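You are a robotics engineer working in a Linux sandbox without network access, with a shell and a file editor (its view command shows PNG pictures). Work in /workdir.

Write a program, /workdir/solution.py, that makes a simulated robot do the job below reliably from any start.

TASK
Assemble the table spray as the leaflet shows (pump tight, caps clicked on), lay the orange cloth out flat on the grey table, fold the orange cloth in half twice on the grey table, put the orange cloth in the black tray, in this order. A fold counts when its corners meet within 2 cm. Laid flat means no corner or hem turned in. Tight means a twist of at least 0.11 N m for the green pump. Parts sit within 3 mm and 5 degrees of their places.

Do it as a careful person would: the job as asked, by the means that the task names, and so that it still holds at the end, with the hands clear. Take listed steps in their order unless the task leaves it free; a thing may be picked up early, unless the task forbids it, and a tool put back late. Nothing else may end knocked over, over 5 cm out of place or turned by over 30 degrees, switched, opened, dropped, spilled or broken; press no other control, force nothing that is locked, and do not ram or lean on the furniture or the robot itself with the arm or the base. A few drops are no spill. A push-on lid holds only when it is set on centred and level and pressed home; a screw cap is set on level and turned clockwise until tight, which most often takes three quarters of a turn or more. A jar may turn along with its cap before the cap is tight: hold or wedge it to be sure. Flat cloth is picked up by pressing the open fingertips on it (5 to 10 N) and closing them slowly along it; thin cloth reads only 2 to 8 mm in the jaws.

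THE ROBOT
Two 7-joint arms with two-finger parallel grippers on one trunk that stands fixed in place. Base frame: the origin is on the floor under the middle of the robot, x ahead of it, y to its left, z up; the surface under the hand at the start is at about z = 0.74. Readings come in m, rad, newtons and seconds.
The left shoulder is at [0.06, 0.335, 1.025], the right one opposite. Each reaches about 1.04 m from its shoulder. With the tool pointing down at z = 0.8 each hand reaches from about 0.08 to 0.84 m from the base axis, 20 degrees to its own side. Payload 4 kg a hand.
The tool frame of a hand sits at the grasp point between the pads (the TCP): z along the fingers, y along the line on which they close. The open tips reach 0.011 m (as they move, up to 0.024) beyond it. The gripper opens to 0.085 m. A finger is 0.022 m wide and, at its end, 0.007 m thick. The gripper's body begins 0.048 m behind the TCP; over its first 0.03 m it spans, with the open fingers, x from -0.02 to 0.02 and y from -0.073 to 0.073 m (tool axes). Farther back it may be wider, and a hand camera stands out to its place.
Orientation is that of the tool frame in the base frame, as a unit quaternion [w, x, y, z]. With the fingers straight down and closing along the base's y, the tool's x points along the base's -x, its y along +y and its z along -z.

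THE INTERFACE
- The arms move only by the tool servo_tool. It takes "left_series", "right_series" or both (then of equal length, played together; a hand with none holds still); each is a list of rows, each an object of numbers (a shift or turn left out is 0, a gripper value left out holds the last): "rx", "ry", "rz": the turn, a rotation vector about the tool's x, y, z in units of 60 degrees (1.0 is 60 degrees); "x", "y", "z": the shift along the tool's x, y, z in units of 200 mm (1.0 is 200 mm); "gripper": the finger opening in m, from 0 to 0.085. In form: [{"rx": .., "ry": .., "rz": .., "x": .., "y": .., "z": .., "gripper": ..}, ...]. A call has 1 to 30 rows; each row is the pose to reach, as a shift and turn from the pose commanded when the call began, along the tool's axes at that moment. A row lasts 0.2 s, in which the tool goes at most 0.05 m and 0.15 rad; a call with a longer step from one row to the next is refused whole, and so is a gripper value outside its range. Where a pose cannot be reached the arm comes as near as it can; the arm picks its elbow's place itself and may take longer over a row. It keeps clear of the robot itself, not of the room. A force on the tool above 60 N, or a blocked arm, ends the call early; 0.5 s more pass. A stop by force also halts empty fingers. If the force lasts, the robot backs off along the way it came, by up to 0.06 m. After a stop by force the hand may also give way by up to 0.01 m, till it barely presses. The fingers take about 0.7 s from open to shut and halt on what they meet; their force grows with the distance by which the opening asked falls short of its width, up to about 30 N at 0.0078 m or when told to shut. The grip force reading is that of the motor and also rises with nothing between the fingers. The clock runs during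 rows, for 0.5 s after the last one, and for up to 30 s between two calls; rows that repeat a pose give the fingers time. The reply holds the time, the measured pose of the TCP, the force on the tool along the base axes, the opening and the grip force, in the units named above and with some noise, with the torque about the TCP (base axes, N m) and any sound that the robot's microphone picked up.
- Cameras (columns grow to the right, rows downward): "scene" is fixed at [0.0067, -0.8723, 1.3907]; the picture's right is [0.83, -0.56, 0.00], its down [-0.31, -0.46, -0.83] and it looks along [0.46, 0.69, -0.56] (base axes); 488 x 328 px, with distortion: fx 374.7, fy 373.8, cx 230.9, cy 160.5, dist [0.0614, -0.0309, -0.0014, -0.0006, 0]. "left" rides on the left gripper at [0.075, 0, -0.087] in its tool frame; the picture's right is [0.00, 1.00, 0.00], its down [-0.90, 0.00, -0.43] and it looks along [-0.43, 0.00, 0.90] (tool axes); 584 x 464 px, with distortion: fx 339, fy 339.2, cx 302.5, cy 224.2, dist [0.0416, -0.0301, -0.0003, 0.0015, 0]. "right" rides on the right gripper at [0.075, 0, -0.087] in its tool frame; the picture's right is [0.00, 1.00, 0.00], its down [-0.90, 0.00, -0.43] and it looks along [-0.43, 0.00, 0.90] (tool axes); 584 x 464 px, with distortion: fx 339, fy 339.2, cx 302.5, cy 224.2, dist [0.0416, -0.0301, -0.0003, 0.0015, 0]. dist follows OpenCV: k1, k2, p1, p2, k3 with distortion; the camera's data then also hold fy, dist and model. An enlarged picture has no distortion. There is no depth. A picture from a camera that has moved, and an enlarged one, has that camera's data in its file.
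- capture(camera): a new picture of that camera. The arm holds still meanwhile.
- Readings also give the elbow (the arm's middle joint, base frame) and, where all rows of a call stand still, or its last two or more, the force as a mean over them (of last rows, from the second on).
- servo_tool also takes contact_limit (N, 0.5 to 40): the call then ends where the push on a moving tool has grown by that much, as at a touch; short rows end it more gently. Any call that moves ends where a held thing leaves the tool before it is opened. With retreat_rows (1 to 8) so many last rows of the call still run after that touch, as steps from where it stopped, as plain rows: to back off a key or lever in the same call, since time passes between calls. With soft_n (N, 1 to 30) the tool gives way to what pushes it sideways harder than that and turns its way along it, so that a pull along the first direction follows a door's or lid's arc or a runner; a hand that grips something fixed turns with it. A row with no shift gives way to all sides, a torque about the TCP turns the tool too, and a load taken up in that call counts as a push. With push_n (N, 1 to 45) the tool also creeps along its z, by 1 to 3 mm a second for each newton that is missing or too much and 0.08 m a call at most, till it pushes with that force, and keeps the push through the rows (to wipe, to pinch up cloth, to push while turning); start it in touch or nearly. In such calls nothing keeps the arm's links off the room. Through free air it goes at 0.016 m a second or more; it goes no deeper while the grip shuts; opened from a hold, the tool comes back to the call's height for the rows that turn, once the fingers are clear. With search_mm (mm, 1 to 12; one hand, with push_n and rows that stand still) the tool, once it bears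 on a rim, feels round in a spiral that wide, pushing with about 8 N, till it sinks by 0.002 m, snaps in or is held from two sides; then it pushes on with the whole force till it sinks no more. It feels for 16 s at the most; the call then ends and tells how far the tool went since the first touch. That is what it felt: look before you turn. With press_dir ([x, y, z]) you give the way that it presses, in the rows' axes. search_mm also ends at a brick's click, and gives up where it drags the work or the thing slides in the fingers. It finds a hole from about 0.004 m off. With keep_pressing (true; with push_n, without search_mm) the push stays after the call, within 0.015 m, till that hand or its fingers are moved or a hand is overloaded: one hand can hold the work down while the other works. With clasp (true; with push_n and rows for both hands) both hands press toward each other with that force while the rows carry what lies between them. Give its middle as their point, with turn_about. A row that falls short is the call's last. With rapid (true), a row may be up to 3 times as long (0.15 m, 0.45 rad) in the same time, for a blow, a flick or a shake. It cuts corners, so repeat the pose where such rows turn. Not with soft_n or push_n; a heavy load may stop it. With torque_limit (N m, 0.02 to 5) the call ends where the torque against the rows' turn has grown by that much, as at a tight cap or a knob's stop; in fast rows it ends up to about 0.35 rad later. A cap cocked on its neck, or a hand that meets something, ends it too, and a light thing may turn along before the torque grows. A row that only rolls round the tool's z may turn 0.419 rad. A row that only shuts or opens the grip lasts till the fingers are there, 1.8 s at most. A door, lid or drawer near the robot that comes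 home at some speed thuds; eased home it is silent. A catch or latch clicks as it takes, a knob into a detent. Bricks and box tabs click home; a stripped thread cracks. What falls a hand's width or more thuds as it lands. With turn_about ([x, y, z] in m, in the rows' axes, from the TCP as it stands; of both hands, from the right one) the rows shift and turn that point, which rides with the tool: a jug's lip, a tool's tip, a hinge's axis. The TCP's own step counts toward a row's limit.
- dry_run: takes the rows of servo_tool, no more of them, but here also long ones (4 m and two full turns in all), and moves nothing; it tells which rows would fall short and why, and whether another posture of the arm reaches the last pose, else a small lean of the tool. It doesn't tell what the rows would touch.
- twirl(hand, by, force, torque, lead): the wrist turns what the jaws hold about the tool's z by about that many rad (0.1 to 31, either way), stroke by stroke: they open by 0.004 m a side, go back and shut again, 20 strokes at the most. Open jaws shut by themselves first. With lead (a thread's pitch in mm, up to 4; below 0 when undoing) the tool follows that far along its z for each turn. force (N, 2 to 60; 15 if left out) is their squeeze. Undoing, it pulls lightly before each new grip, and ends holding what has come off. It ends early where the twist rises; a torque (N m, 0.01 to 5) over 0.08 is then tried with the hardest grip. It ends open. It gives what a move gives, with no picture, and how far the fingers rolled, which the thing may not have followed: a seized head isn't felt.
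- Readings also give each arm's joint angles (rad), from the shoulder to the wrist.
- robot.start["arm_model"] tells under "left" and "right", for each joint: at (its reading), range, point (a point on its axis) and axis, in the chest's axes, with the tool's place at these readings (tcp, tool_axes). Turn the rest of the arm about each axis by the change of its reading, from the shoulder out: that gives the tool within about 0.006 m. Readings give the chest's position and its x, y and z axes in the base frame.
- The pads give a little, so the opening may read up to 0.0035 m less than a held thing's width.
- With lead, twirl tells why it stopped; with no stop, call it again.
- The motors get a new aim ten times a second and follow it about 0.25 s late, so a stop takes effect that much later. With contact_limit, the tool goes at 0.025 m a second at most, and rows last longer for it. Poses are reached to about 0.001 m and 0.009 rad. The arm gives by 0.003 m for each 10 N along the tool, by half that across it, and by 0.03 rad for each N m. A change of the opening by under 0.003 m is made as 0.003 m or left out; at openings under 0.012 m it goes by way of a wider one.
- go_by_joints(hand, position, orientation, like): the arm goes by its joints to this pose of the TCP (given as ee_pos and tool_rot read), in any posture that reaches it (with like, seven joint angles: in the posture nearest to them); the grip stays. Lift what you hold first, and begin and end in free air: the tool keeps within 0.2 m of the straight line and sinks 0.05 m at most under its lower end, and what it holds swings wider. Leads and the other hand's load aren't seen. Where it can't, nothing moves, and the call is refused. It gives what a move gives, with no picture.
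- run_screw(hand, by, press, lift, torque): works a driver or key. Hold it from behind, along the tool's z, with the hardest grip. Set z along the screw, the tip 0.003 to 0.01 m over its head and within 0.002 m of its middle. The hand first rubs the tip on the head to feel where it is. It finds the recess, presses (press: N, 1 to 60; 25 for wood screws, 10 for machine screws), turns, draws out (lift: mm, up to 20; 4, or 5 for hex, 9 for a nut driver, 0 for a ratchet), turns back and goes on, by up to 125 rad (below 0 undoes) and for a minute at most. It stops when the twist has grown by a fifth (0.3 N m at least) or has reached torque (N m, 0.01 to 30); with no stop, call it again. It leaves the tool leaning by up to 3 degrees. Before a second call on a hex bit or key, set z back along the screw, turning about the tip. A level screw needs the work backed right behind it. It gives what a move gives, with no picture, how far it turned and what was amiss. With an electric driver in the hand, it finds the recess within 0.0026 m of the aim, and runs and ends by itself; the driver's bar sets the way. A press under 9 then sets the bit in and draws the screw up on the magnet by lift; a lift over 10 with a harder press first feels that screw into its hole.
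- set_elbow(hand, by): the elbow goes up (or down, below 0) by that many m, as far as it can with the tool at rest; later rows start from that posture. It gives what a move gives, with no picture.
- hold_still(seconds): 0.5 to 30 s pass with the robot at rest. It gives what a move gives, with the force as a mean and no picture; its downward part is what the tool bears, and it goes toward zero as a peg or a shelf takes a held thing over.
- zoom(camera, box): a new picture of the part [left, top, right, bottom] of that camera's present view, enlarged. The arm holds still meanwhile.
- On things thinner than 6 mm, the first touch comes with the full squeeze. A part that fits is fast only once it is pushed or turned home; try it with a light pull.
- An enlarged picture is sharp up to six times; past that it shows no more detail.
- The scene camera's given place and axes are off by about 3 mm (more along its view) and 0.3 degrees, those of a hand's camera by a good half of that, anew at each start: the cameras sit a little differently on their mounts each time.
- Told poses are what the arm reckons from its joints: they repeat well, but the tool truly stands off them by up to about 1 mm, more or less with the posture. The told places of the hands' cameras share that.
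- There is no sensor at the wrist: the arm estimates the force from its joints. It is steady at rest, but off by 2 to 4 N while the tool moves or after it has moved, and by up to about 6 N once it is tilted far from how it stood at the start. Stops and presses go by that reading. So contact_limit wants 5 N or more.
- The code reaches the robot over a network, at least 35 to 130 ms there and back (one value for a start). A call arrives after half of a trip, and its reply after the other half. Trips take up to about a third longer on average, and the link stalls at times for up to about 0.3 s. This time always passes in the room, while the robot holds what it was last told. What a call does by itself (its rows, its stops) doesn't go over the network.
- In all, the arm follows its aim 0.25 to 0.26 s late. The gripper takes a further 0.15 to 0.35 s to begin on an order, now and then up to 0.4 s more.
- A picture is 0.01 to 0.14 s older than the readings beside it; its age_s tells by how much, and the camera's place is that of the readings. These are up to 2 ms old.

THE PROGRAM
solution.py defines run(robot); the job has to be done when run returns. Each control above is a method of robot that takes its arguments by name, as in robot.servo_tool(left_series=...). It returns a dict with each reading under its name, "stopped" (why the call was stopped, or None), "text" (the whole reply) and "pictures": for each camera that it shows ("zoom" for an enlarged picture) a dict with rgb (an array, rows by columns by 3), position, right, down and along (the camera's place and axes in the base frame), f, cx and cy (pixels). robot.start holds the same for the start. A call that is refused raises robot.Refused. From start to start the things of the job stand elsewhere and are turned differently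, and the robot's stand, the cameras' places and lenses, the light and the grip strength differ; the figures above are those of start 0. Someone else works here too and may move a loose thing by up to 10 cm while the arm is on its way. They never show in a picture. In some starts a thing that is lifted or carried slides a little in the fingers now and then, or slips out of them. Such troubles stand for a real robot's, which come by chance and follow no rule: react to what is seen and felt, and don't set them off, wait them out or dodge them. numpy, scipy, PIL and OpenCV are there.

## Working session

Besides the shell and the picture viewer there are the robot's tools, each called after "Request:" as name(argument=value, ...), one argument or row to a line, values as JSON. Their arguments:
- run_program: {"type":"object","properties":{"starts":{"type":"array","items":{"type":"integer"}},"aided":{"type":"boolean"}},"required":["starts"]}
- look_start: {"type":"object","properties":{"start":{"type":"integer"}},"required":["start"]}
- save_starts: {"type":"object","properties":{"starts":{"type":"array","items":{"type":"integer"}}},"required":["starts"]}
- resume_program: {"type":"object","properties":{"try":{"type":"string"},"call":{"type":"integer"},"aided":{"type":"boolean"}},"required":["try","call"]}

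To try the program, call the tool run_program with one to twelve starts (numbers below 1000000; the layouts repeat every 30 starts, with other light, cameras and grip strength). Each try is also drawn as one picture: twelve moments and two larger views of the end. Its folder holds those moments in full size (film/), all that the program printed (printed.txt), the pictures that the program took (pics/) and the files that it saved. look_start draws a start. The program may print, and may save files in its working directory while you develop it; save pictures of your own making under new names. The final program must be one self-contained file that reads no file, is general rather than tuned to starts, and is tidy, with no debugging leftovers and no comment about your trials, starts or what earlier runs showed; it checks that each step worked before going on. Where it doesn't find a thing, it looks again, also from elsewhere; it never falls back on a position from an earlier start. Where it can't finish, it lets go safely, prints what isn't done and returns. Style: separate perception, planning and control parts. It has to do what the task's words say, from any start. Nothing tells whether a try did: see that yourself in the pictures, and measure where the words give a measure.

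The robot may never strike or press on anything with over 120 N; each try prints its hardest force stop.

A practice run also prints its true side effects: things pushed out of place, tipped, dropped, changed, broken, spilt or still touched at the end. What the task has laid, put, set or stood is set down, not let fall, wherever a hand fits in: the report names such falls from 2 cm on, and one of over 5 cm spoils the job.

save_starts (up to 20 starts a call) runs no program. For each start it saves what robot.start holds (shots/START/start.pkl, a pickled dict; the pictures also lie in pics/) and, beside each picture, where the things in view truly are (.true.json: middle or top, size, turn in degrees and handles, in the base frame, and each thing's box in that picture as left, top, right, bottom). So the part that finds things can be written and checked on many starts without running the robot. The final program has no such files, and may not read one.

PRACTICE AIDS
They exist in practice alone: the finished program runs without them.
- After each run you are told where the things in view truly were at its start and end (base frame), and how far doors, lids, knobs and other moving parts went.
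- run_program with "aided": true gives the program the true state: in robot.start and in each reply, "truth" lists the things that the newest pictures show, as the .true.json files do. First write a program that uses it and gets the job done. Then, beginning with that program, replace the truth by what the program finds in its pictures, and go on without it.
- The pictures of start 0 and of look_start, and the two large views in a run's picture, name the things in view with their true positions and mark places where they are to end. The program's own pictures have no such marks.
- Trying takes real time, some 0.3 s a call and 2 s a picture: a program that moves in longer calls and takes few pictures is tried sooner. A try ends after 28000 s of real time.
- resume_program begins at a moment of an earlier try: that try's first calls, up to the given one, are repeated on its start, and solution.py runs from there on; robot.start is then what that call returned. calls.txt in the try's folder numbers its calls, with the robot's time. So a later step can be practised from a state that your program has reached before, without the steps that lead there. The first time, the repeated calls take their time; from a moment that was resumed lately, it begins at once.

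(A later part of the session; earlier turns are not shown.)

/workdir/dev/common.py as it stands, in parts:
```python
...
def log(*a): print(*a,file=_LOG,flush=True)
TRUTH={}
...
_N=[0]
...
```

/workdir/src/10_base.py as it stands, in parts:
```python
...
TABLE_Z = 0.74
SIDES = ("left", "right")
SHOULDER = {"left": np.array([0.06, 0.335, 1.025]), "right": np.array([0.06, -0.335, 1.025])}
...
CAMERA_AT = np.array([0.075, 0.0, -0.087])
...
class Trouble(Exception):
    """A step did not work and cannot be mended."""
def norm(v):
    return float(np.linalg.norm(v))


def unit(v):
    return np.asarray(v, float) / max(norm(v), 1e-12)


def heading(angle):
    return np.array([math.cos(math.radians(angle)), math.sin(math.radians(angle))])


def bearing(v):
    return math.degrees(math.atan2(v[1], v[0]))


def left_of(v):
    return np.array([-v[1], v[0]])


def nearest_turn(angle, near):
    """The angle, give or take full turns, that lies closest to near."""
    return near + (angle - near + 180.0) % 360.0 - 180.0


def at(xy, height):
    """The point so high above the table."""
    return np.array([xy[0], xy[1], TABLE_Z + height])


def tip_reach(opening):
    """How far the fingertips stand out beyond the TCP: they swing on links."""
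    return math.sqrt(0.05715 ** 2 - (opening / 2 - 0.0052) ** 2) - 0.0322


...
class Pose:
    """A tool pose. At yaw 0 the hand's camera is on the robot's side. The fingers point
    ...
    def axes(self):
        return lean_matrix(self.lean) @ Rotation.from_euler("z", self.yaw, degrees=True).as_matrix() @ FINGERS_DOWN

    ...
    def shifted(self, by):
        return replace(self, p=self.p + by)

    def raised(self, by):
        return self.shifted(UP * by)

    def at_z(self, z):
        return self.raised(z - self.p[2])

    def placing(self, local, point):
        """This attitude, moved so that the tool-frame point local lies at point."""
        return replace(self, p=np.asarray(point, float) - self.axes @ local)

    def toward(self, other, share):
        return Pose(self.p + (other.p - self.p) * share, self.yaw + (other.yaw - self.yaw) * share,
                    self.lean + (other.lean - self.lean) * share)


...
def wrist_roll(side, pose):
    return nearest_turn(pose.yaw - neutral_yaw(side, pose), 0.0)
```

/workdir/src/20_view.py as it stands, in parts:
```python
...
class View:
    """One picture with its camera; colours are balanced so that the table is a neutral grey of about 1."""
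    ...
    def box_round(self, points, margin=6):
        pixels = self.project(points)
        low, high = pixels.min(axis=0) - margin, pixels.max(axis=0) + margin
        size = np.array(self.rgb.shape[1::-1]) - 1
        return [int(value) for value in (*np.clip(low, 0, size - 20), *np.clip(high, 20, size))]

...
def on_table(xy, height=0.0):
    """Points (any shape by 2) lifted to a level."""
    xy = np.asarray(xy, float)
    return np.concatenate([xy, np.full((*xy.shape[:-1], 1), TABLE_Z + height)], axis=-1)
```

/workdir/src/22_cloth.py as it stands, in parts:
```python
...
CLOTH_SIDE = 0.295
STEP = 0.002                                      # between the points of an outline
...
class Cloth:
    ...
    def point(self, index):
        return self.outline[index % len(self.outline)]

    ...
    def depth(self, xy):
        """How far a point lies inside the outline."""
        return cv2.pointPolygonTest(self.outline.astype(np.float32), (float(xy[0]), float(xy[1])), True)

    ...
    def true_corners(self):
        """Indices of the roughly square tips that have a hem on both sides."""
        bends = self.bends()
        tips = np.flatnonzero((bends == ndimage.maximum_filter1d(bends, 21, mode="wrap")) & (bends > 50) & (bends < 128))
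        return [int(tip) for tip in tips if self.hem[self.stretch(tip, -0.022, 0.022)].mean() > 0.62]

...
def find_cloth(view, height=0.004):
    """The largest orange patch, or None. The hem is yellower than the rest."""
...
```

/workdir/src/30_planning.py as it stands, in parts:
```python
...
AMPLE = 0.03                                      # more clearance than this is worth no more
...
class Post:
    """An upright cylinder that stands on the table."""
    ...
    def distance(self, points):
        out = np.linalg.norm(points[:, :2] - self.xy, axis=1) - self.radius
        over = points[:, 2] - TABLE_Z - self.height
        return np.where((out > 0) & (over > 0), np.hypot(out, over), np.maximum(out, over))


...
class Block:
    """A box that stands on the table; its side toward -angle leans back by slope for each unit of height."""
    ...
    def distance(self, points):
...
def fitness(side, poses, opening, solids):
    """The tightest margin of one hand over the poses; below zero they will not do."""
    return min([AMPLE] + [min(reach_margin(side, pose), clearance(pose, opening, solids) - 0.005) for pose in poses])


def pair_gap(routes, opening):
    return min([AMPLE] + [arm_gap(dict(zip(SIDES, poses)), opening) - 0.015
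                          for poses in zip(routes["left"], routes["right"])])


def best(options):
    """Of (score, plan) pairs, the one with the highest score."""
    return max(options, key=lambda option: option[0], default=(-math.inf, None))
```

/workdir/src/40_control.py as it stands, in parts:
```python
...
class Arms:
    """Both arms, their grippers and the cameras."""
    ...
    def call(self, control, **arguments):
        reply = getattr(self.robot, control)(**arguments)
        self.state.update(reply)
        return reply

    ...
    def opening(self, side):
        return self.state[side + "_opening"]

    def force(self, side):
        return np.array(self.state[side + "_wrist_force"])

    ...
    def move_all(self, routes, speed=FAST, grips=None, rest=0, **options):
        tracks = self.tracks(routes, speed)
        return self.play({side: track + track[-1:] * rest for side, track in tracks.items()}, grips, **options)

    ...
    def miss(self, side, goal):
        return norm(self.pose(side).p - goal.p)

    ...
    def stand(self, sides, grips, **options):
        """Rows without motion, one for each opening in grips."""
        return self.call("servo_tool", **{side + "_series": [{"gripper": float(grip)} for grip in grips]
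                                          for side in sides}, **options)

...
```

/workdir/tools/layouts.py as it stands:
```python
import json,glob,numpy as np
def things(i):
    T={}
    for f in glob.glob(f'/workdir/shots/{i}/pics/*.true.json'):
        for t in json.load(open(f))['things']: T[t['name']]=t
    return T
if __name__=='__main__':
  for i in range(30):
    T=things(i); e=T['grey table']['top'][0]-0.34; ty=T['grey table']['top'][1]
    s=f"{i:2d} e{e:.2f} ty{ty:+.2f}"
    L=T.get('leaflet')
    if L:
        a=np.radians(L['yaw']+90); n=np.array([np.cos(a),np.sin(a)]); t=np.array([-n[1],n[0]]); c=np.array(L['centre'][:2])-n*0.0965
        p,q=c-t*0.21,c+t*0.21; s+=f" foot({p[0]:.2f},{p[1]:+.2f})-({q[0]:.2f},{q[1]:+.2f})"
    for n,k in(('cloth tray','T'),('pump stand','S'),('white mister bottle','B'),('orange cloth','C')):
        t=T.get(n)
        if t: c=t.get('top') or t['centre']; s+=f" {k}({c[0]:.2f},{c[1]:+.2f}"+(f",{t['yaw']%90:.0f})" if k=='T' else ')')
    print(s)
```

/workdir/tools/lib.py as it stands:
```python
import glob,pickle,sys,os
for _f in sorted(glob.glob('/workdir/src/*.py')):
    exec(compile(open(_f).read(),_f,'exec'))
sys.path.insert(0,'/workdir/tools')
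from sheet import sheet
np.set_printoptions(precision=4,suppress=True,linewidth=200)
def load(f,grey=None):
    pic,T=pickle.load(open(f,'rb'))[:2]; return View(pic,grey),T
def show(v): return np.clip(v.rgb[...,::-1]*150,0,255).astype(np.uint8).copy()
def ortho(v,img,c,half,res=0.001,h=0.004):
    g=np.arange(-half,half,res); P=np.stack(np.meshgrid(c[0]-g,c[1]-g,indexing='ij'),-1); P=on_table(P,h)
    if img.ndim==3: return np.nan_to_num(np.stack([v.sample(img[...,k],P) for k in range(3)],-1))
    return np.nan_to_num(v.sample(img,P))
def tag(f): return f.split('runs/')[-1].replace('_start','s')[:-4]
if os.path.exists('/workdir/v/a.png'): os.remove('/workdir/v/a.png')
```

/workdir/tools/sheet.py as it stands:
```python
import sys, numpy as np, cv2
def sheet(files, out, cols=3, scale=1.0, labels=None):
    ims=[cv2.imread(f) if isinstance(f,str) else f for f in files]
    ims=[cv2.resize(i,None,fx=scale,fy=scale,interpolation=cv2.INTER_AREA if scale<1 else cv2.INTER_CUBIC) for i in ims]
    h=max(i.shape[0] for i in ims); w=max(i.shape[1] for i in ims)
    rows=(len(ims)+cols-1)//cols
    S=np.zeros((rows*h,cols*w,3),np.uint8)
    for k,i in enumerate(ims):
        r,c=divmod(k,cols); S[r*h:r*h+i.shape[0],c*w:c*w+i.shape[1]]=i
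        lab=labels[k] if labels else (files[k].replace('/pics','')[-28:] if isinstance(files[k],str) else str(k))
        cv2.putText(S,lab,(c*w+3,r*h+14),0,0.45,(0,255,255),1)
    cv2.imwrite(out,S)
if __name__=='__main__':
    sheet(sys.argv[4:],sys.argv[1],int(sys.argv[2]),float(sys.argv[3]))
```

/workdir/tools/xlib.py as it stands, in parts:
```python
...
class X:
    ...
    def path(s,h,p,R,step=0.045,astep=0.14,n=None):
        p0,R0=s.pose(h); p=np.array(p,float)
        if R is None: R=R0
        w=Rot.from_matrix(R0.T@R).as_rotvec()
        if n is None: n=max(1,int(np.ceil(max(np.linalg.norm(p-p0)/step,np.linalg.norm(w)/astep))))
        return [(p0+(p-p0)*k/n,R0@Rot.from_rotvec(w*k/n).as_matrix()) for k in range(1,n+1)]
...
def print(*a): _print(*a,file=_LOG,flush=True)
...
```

```bash
cd /workdir && cat > src/32_plan_cloth.py <<'E'

# ======================================================================================
# Planning: the cloth
# ======================================================================================

HEM_PINCH, RIDGE_PINCH, SPINE_PINCH = 0.04, 0.055, 0.04       # openings from which the pads close
HOLD_SPAN = 0.272                                 # between two hands that hold the ends of an edge
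LAY_STROKE = 0.32
AHEAD, LEFTWARD = np.eye(2)


@dataclass(frozen=True)
class Pinch:
    """Where the pads close on the cloth: square to the line along, which points to the other hand."""
    xy: np.ndarray
    along: np.ndarray

    @property
    def yaws(self):
        return bearing(self.along), bearing(self.along) + 180.0


@dataclass(frozen=True)
class Mat:
    """The free patch of table where the cloth is worked; a stroke that lays it out ends at x = end."""
    end: float
    y: float

    @property
    def centre(self):
        return np.array([self.end + 0.03 - CLOTH_SIDE / 2, self.y])

    def as_block(self):
        return Block(self.centre, 0.0, (CLOTH_SIDE / 2, CLOTH_SIDE / 2), 0.02)


def fingertips(xy, height, yaw, lean=(0.0, 0.0), opening=0.0):
    return Pose(np.zeros(3), yaw, np.array(lean, float)).placing([0, 0, tip_reach(opening)], at(xy, height))


def stroke(end, way, hanging, drag, yaw, tilt=np.zeros(2), leans=(0.0, 0.0), low=0.012):
    """Poses that lay a hanging cloth down: its hem just touches and is drawn along, and the rest follows it."""
    start = end - way * (hanging + drag)
    marks = ((start, hanging + 0.04, leans[0]), (start, hanging + 0.01, leans[0]),
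             (start + way * 0.045, hanging - 0.016, leans[0]), (end - way * drag * 0.55, low + 0.01, leans[1]),
             (end, low, leans[1]))
    return [fingertips(xy, height, yaw, tilt - way * lean) for xy, height, lean in marks]


def lay_stroke(mat, y, yaw, tilt, hanging=0.27):
    poses = stroke(np.array([mat.end, y]), AHEAD, 0.27, LAY_STROKE - 0.27, yaw, tilt, leans=(15.0, 0.0))
    return [pose.raised(hanging - 0.27) for pose in poses[:3]] + poses[3:]


def keeps_wound(side, first, last):
    """Whether the wrist can make the turn from one pose to the other without going round the other way."""
    return abs(wrist_roll(side, last) - wrist_roll(side, first) - (last.yaw - first.yaw)) < 120


def route_fitness(side, route, opening, solids):
    return fitness(side, route, opening, solids) - (0.0 if keeps_wound(side, route[0], route[-1]) else 1.0)


def best_together(choices, opening, solids):
    """Of each hand's possible routes, those that suit the room and each other best."""
    rated = {side: sorted(((route_fitness(side, route, opening, solids) - 1e-4 * norm(route[0].lean), route)
                           for route in routes), key=lambda option: -option[0])[:4]
             for side, routes in choices.items()}
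    if len(rated) == 1:
        return best((score, {side: route}) for side, options in rated.items() for score, route in options)
    return best((min(a, b, pair_gap({"left": left, "right": right}, opening)), {"left": left, "right": right})
                for a, left in rated["left"] for b, right in rated["right"])


def plan_mat(edge, solids):
    """The patch that keeps the cloth and both hands farthest from everything."""
    def rate(mat):
        square = np.array([(x, y) for x in np.linspace(-1, 1, 7) for y in np.linspace(-1, 1, 7)]) * CLOTH_SIDE / 2
        room = min(float(solid.distance(on_table(mat.centre + square, 0.005)).min()) for solid in solids)
        on_top = mat.centre[0] - CLOTH_SIDE / 2 - edge
        hands = min(max(fitness(side, lay_stroke(mat, mat.y + sign * HOLD_SPAN / 2, yaw, np.zeros(2))[::4],
                                HEM_PINCH, solids) for yaw in (90.0, 270.0)) for side, sign in zip(SIDES, (1, -1)))
        return min(room, on_top, hands + 0.005, 0.02) + 0.1 * (min(room, 0.07) + min(on_top, 0.06) + hands)

    return best((rate(Mat(end, y)), Mat(end, y)) for y in np.arange(-0.3, 0.31, 0.015)
                for end in np.arange(0.0, 0.11, 0.015) + max(edge + 0.275, 0.205 + LAY_STROKE))[1]


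def hem_pinch(cloth, index, way):
    """A pinch on the outline a little onward from index, one pad on the table and one well on the cloth."""
    for offset in np.arange(0.013, 0.04, 0.004):
        place = index + way * round(offset / STEP)
        along = unit(cloth.point(place + way * 12) - cloth.point(place - way * 3))
        inward = left_of(along) * way
        if cloth.depth(cloth.point(place) + inward * HEM_PINCH) > 0.006:
            break
    return Pinch(cloth.point(place) + inward * (HEM_PINCH / 2 - 0.003), along)


def hem_run(cloth, corner, way, corners):
    """How far the hem follows the outline from a corner, and whether it ends at the next corner."""
    bends, count = cloth.bends(0.012), len(cloth.outline)
    for steps in range(8, round(0.33 / STEP)):
        index = (corner + way * steps) % count
        if index in corners:
            return steps * STEP, True
        if not cloth.hem[(index + way * np.arange(4)) % count].any() or bends[index] < -50:
            return steps * STEP, False
    return 0.24, False


def clutter(cloth, pinch):
    """From 0 to 1: how much of other layers' hems shows round a pinch."""
    return min(1.0, np.count_nonzero(np.linalg.norm(cloth.seams - pinch.xy, axis=1) < 0.03) / 40)


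def ways_to_hold(cloth):
    """(worth, two pinches, the length of cloth between them), best first: a whole edge, then a corner and as much
    of its edge as shows, then any two places on the outline."""
    corners, holds = cloth.true_corners(), []
    for corner in corners:
        for way in (1, -1):
            run, closed = hem_run(cloth, corner, way, corners)
            for length in np.arange(run, 0.125, -0.025):
                pair = hem_pinch(cloth, corner, way), hem_pinch(cloth, corner + way * round(length / STEP), -way)
                whole_edge = closed and length == run and run > 0.2
                worth = 0.3 + min(length, 0.29) + 0.3 * whole_edge - 0.2 * sum(clutter(cloth, pinch) for pinch in pair)
                holds.append((worth, pair, HOLD_SPAN if whole_edge else min(length - 0.026, HOLD_SPAN)))
    places = sorted({*corners, *range(0, len(cloth.outline), 20)})
    for first in places:
        for second in places:
            apart = norm(cloth.point(first) - cloth.point(second))
            if 0.13 < apart < 0.26 and 0 < (second - first) % len(cloth.outline) < len(cloth.outline) / 2:
                pair = hem_pinch(cloth, first, 1), hem_pinch(cloth, second, -1)
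                hems = cloth.hem[cloth.stretch(first, 0, 0.03)].mean() + cloth.hem[cloth.stretch(second, -0.03, 0)].mean()
                holds.append((0.1 * hems + 0.12 * (first in corners or second in corners) + 0.1 * apart, pair, apart))
    return sorted(holds, key=lambda hold: -hold[0])


def hang_places(mat, span, corner_side):
    """The y of each hand; the one with the corner stays at the mat's side, so that the rest falls onto the mat."""
    middle = mat.y + (HOLD_SPAN - span) / 2 * (1 if corner_side == "left" else -1)
    return {"left": middle + span / 2, "right": middle - span / 2}


@dataclass(frozen=True)
class Lay:
    """Both hands' pinches, their attitudes while the cloth hangs, and the hand that has the corner."""
    pinches: dict
    hangs: dict
    span: float
    corner_side: str


def plan_lay(cloth, mat, solids, chance, daring):
    """The best hold that the hands can take; daring lets chance favour other ones."""
    holds = [(worth + daring * chance.random(), pair, span) for worth, pair, span in ways_to_hold(cloth)]
    plans = []
    for worth, pair, span in sorted(holds, key=lambda hold: -hold[0])[:24]:
        if plans and worth < best(plans)[0]:
            break
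        for hands in (SIDES, SIDES[::-1]):
            places, choices = hang_places(mat, span, hands[0]), {}
            for side, pinch, other in zip(hands, pair, pair[::-1]):
                inward = -LEFTWARD if side == "left" else LEFTWARD
                turn = nearest_turn(bearing(inward) - bearing(pinch.along), 0.0)
                choices[side] = [[fingertips(pinch.xy, 0.0, yaw, unit(other.xy - pinch.xy) * tilt, HEM_PINCH),
                                  *lay_stroke(mat, places[side], yaw + turn, inward * (12.0 if span < 0.2 else 0.0))[::4]]
                                 for yaw in pinch.yaws for tilt in (0.0, 15.0, -15.0)]
            score, routes = best_together(choices, HEM_PINCH, solids)
            swing = abs(nearest_turn(bearing(routes["left"][0].p - routes["right"][0].p), 90.0) - 90.0)
            if score > -0.004 and swing < 125:
                plans.append((worth + score - AMPLE - swing * 3e-4,
                              Lay({side: routes[side][0] for side in SIDES}, {side: routes[side][-1] for side in SIDES},
                                  span, hands[0])))
    return best(plans)[1]


def plan_shake_out(cloth, mat, solids, chance):
    """One hand takes the cloth anywhere at its edge and draws it out, so that layers which lay together part."""
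    for index in chance.permutation(len(cloth.outline))[:40]:
        pinch = hem_pinch(cloth, int(index), 1)
        score, routes = best(best_together({side: [[fingertips(pinch.xy, 0.0, yaw, opening=HEM_PINCH),
                                                    *lay_stroke(mat, mat.y, yaw, np.zeros(2), 0.31)]
                                                   for yaw in pinch.yaws]}, HEM_PINCH, solids) for side in SIDES)
        if score > 0:
            return routes
    return None


def lift_and_stroke(pinch, yaw, opening, tilt, end, way, turn, hanging, **style):
    """The route of one hand that pinches up a ridge, lifts the cloth by it and lays it down behind it."""
    above = [fingertips(pinch.xy, height, yaw, pinch.along * tilt) for height in (0.03, hanging + 0.04)]
    return [fingertips(pinch.xy, 0.0, yaw, pinch.along * tilt, opening), *above,
            *stroke(end, way, hanging, yaw=yaw + turn, tilt=heading(bearing(pinch.along) + turn) * tilt, **style)]


def plan_fold(ends, way, centre, solids, hands=SIDES, lean=0.0, opening=RIDGE_PINCH, drag=0.055):
    """Routes that fold the cloth in half along the line between the two ends, the crease ending toward way."""
    along, middle = unit(ends[1] - ends[0]), ends.mean(axis=0)
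    turn = (bearing(way) - bearing(along)) % 180.0 - 90.0
    half = norm(ends[1] - ends[0]) / 2 - 0.016 if len(hands) == 2 else 0.0
    options = []
    for signs in ((1, -1), (-1, 1)):
        choices = {}
        for side, sign in zip(hands, signs):
            pinch = Pinch(middle + along * sign * half, -along * sign)
            end = centre + way * 0.06 + heading(bearing(along) + turn) * sign * half
            choices[side] = [lift_and_stroke(pinch, yaw, opening, 12.0 if 0 < half < 0.1 else 0.0, end, way, turn,
                                             CLOTH_SIDE / 2 - opening / 2 + 0.005, drag=drag, leans=(0.0, lean), low=0.012)
                             for yaw in pinch.yaws]
        options.append(best_together(choices, opening, solids))
    return best(options)
E
cat > src/42_cloth_work.py <<'E'


class ClothWork:
    """Lays the cloth flat, folds it twice and puts it in the tray."""

    def __init__(self, arms, room, mat):
        self.arms, self.room, self.mat = arms, room, mat
        self.place = room.cloth
        self.chance = np.random.default_rng(0)

    def look(self, height=0.5):
        """The whole cloth, from straight above."""
        for spot in [self.place] + [self.place + 0.15 * heading(angle) for angle in (0, 90, 180, 270)]:
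            for _ in range(3):
                side, pose = plan_view(spot, height, self.room.solids())
                self.arms.go_alone(side, pose, 0.085)
                view = self.arms.capture(side)
                cloth = find_cloth(view)
                if cloth is None:
                    break
                if cloth.whole and norm(cloth.centre - view.origin[:2]) < 0.06:
                    close = find_cloth(self.arms.zoom(side, view, on_table(cloth.outline), 14))
                    self.place = cloth.centre
                    return close if close is not None and close.whole else cloth
                spot, height = cloth.centre, height if cloth.whole else 0.55
            if cloth is not None:
                self.place = cloth.centre
                return cloth
        raise Trouble("the cloth is nowhere to be seen")

    def pinch(self, poses, opening, press):
        """Presses the open pads on the cloth and closes them along it; tells whether each hand has some."""
        arms = self.arms
        arms.go(poses={side: pose.raised(0.05) for side, pose in poses.items()}, grip=opening)
        arms.move_all({side: [pose.raised(0.008)] for side, pose in poses.items()}, speed=0.012, contact_limit=15)
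        arms.stand(poses, [opening] * 7, push_n=press)
        arms.stand(poses, [*np.linspace(opening, 0, 5)[1:], 0], push_n=press)
        arms.move_all({side: [arms.pose(side).raised(0.012)] for side in poses}, speed=0.006)
        return self.holding(poses)

    def holding(self, sides):
        return all(self.arms.opening(side) > 0.0007 for side in sides)

    def let_go(self, sides, opening):
        arms = self.arms
        arms.stand(sides, [opening])
        backed = {side: arms.pose(side).shifted(-0.035 * arms.pose(side).axes[:, 2]) for side in sides}
        arms.move_all({side: [pose, pose.raised(0.06)] for side, pose in backed.items()}, speed=0.015)

    def stretch(self, hang, span, most):
        """Moves the hands apart until the cloth between them is taut; gives their distance then."""
        arms = self.arms
        for _ in range(3):
            arms.move_all(hang(most), speed=0.004, contact_limit=5)
            line = arms.pose("left").p - arms.pose("right").p
            span = min(most, span + norm(line) - norm(hang(span)["left"][0].p - hang(span)["right"][0].p))
            if (arms.force("right") - arms.force("left")) @ unit(line) > 3.0 or span > most - 0.004:
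                break
        return span - 0.004

    def lay(self, plan):
        """Lifts the cloth by two places, lets it hang and draws it down onto the mat."""
        arms, mat = self.arms, self.mat
        if not self.pinch(plan.pinches, HEM_PINCH, 7):
            return self.let_go(SIDES, 0.055)
        held = {side: arms.pose(side) for side in SIDES}
        line = held["left"].p[:2] - held["right"].p[:2]
        slack = max(min(norm(line), plan.span) - 0.015, 0.11)

        def hang(span):
            return {side: [fingertips([mat.end - LAY_STROKE + 0.08, y], 0.34, plan.hangs[side].yaw, plan.hangs[side].lean)]
                    for side, y in hang_places(mat, plan.span, plan.corner_side).items()
                    for y in [y + (span - plan.span) / 2 * (1 if side == "left" else -1)]}

        arms.move_all(swing_round(held, {side: poses[0] for side, poses in hang(slack).items()}), speed=0.03)
        span = self.stretch(hang, slack, min(plan.span + 0.06, 0.29))
        hanging = 0.27 + 0.35 * max(0.0, HOLD_SPAN - span)
        strokes = {side: lay_stroke(mat, y, plan.hangs[side].yaw, plan.hangs[side].lean, hanging)
                   for side, y in hang_places(mat, span, plan.corner_side).items()}
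        self.draw_down(strokes, 0.016)
        self.let_go(SIDES, 0.055)
        self.place = mat.centre + AHEAD * 0.02

    def draw_down(self, routes, speed):
        """Runs the routes, with a rest for the cloth to hang still before their last three poses."""
        self.arms.move_all({side: route[:-3] for side, route in routes.items()}, speed=0.016, rest=2)
        self.arms.move_all({side: route[-3:] for side, route in routes.items()}, speed=speed)

    def lift_and_lay(self, routes, opening, press, release):
        if self.pinch({side: route[0] for side, route in routes.items()}, opening, press):
            self.draw_down({side: route[1:] for side, route in routes.items()}, 0.011)
        self.let_go(list(routes), release)
E
cat >> src/32_plan_cloth.py <<'E'


def swing_round(held, goals):
    """Routes that raise the cloth and turn the line between the hands, without shortening it much on the way."""
    routes = {side: [] for side in SIDES}
    lines = [poses["left"].p[:2] - poses["right"].p[:2] for poses in (held, goals)]
    angles = nearest_turn(bearing(lines[0]), bearing(lines[1])), bearing(lines[1])
    for share, risen in ((0.0, 0.22), (0.33, 0.58), (0.66, 0.85), (1.0, 1.0)):
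        between = {side: held[side].toward(replace(goals[side], yaw=nearest_turn(
            goals[side].yaw, held[side].yaw + angles[1] - angles[0])), share) for side in SIDES}
        middle = (between["left"].p[:2] + between["right"].p[:2]) / 2
        arm = heading(angles[0] + share * (angles[1] - angles[0])) * norm(lines[1]) / 2
        for side, sign in zip(SIDES, (1, -1)):
            z = held[side].p[2] + risen * (goals[side].p[2] - held[side].p[2])
            routes[side].append(replace(between[side], p=np.r_[middle + sign * arm, z]))
    return routes
E
cat >> src/30_planning.py <<'E'


def parked(side):
    """Where an idle hand waits, out of the other's way and out of its pictures."""
    return Pose(np.array([0.33, math.copysign(0.5, SHOULDER[side][1]), 1.04]), 180.0)


def plan_view(xy, height, solids, sides=SIDES):
    """A hand and a pose whose camera looks straight down on xy, from as near that height as it can."""
    def rate(side, lower, back, yaw):
        lean = -heading(yaw) * 15 + AHEAD * math.degrees(back / (height - lower))
        pose = Pose(np.zeros(3), yaw, lean).placing(CAMERA_AT, at(xy - AHEAD * back, height - lower))
        margin = min(fitness(side, [pose], 0.085, solids), 0.01)
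        nearer = -abs(xy[1] - SHOULDER[side][1])
        return 30 * margin - lower - 1.5 * back - 2e-4 * abs(yaw - 180) + 0.01 * nearer, (side, pose)

    return best(rate(side, lower, back, yaw) for side in sides for lower in (0.0, 0.03, 0.06, 0.1)
                for back in (0.0, 0.04, 0.09) for yaw in (180.0, 90.0, 270.0))[1]
E
cat >> src/40_control.py <<'E'

    # ---- travel

    def go(self, poses, grip=None):
        """Takes hands to poses by way of a height that clears what stands on the table; the others are parked."""
        goals = {side: poses.get(side, parked(side)) for side in SIDES}
        leaving = [side for side in SIDES if side not in poses and self.miss(side, goals[side]) > 0.02]
        for sides in (leaving, list(poses)):
            if sides:
                routes = {side: [self.pose(side).at_z(max(self.pose(side).p[2], TRAVEL_Z)),
                                 goals[side].at_z(max(goals[side].p[2], TRAVEL_Z)), goals[side]] for side in sides}
                self.move_all(routes, grips={side: grip for side in sides if side in poses and grip is not None})

    def go_alone(self, side, pose, grip=None):
        self.go({side: pose}, grip)

    # ---- pictures

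    def capture(self, side):
        return View(self.call("capture", camera=side)["pictures"][side])

    def zoom(self, side, view, points, margin):
        """An enlarged picture of the part of the present view that holds the points."""
        return View(self.call("zoom", camera=side, box=view.box_round(points, margin))["pictures"]["zoom"], view.grey)
E
sed -i 's/^TURN_STEP = 7.5 .*/&\nTRAVEL_Z = 0.95/' src/40_control.py
cat > dev/rec.py <<'E'
_cap,_zoom=Arms.capture,Arms.zoom
SAVE=[True]
def _save(v,kind):
    if SAVE[0]: pickle.dump((_PIC[0],dict(TRUTH),v.grey),open(f'{_N[0]:03d}_{kind}.pkl','wb'))
    return v
_PIC=[None]; _vinit=View.__init__
def _init(self,p,grey=None): _PIC[0]=p; _vinit(self,p,grey)
View.__init__=_init
Arms.capture=lambda s,*a,**k:_save(_cap(s,*a,**k),'cap')
Arms.zoom=lambda s,*a,**k:_save(_zoom(s,*a,**k),'zoom')
def mm(a): return np.round(np.array(a)*1000).astype(int).tolist()
def spread(tag):
    C=np.array(TRUTH['orange cloth']['own_corners']); d=(C-C.mean(0))[:,:2]
    log('SPREAD',tag,mm(d),'z',mm(C[:,2]-TABLE_Z),'max',mm(max(norm((a-b)[:2]) for a in C for b in C)),TRUTH['orange cloth']['lies_open']); return max(norm((a-b)[:2]) for a in C for b in C)
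E
python3 - <<'E'
import sys; sys.path.insert(0,'/workdir/tools')
exec(open('/workdir/tools/lib.py').read())
from layouts import things
import time
for i in range(30):
    T=things(i)
    for f in sorted(glob.glob(f'runs/01[24]_start{i}/*.pkl'))[:8]: T={**load(f)[1],**T}
    if not all(k in T for k in('cloth tray','grey table','pump stand')): print(i,'?',end='; '); continue
    S=[Block(np.array(T['cloth tray']['top'][:2]),T['cloth tray']['yaw'],(0.11,0.11),0.03),Post(np.array(T['pump stand']['centre'][:2]),0.041,0.092)]
    if 'leaflet' in T: S.append(Block(np.array(T['leaflet']['centre'][:2]),T['leaflet']['yaw']+90,(0.0965,0.21),0.265,0.52))
    e=T['grey table']['top'][0]-0.34; t=time.time(); m=plan_mat(e,S); t=time.time()-t
    d=min(m.as_block().distance(np.array([T[k]['centre']]))[0]-T[k]['size'][0]/2 if T[k]['centre'][2]<0.76 else m.as_block().distance(np.array([[*T[k]['centre'][:2],0.75]]))[0]-0.021 for k in('white mister bottle','yellow neck ring','spray button','blue cover') if k in T)
    print(i,f'{m.end-e:.3f} {m.y:.2f} free {d:.2f}',end='; ')
print(t)
E
```

```text
0 0.335 -0.12 free 0.01; 1 0.320 0.02 free -0.02; 2 0.315 -0.01 free -0.02; 3 0.335 0.02 free -0.03; 4 0.305 0.06 free -0.03; 5 0.335 0.17 free -0.03; 6 0.365 0.05 free 0.00; 7 0.300 0.09 free -0.03; 8 0.335 -0.10 free -0.01; 9 0.335 0.12 free -0.02; 10 0.330 0.00 free -0.03; 11 0.315 0.12 free -0.03; 12 0.335 0.08 free 0.02; 13 0.335 0.05 free -0.02; 14 0.290 0.05 free -0.03; 15 0.330 0.08 free -0.02; 16 0.315 0.14 free -0.03; 17 0.365 0.00 free -0.03; 18 0.315 -0.09 free -0.02; 19 ?; 20 0.380 -0.03 free 0.00; 21 0.350 0.09 free -0.02; 22 0.320 0.11 free -0.03; 23 0.335 0.06 free -0.02; 24 0.315 0.09 free -0.03; 25 ?; 26 0.380 -0.09 free -0.02; 27 0.335 -0.07 free -0.02; 28 0.320 -0.03 free -0.03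; 29 0.380 -0.03 free 0.04; 0.8433074951171875
```

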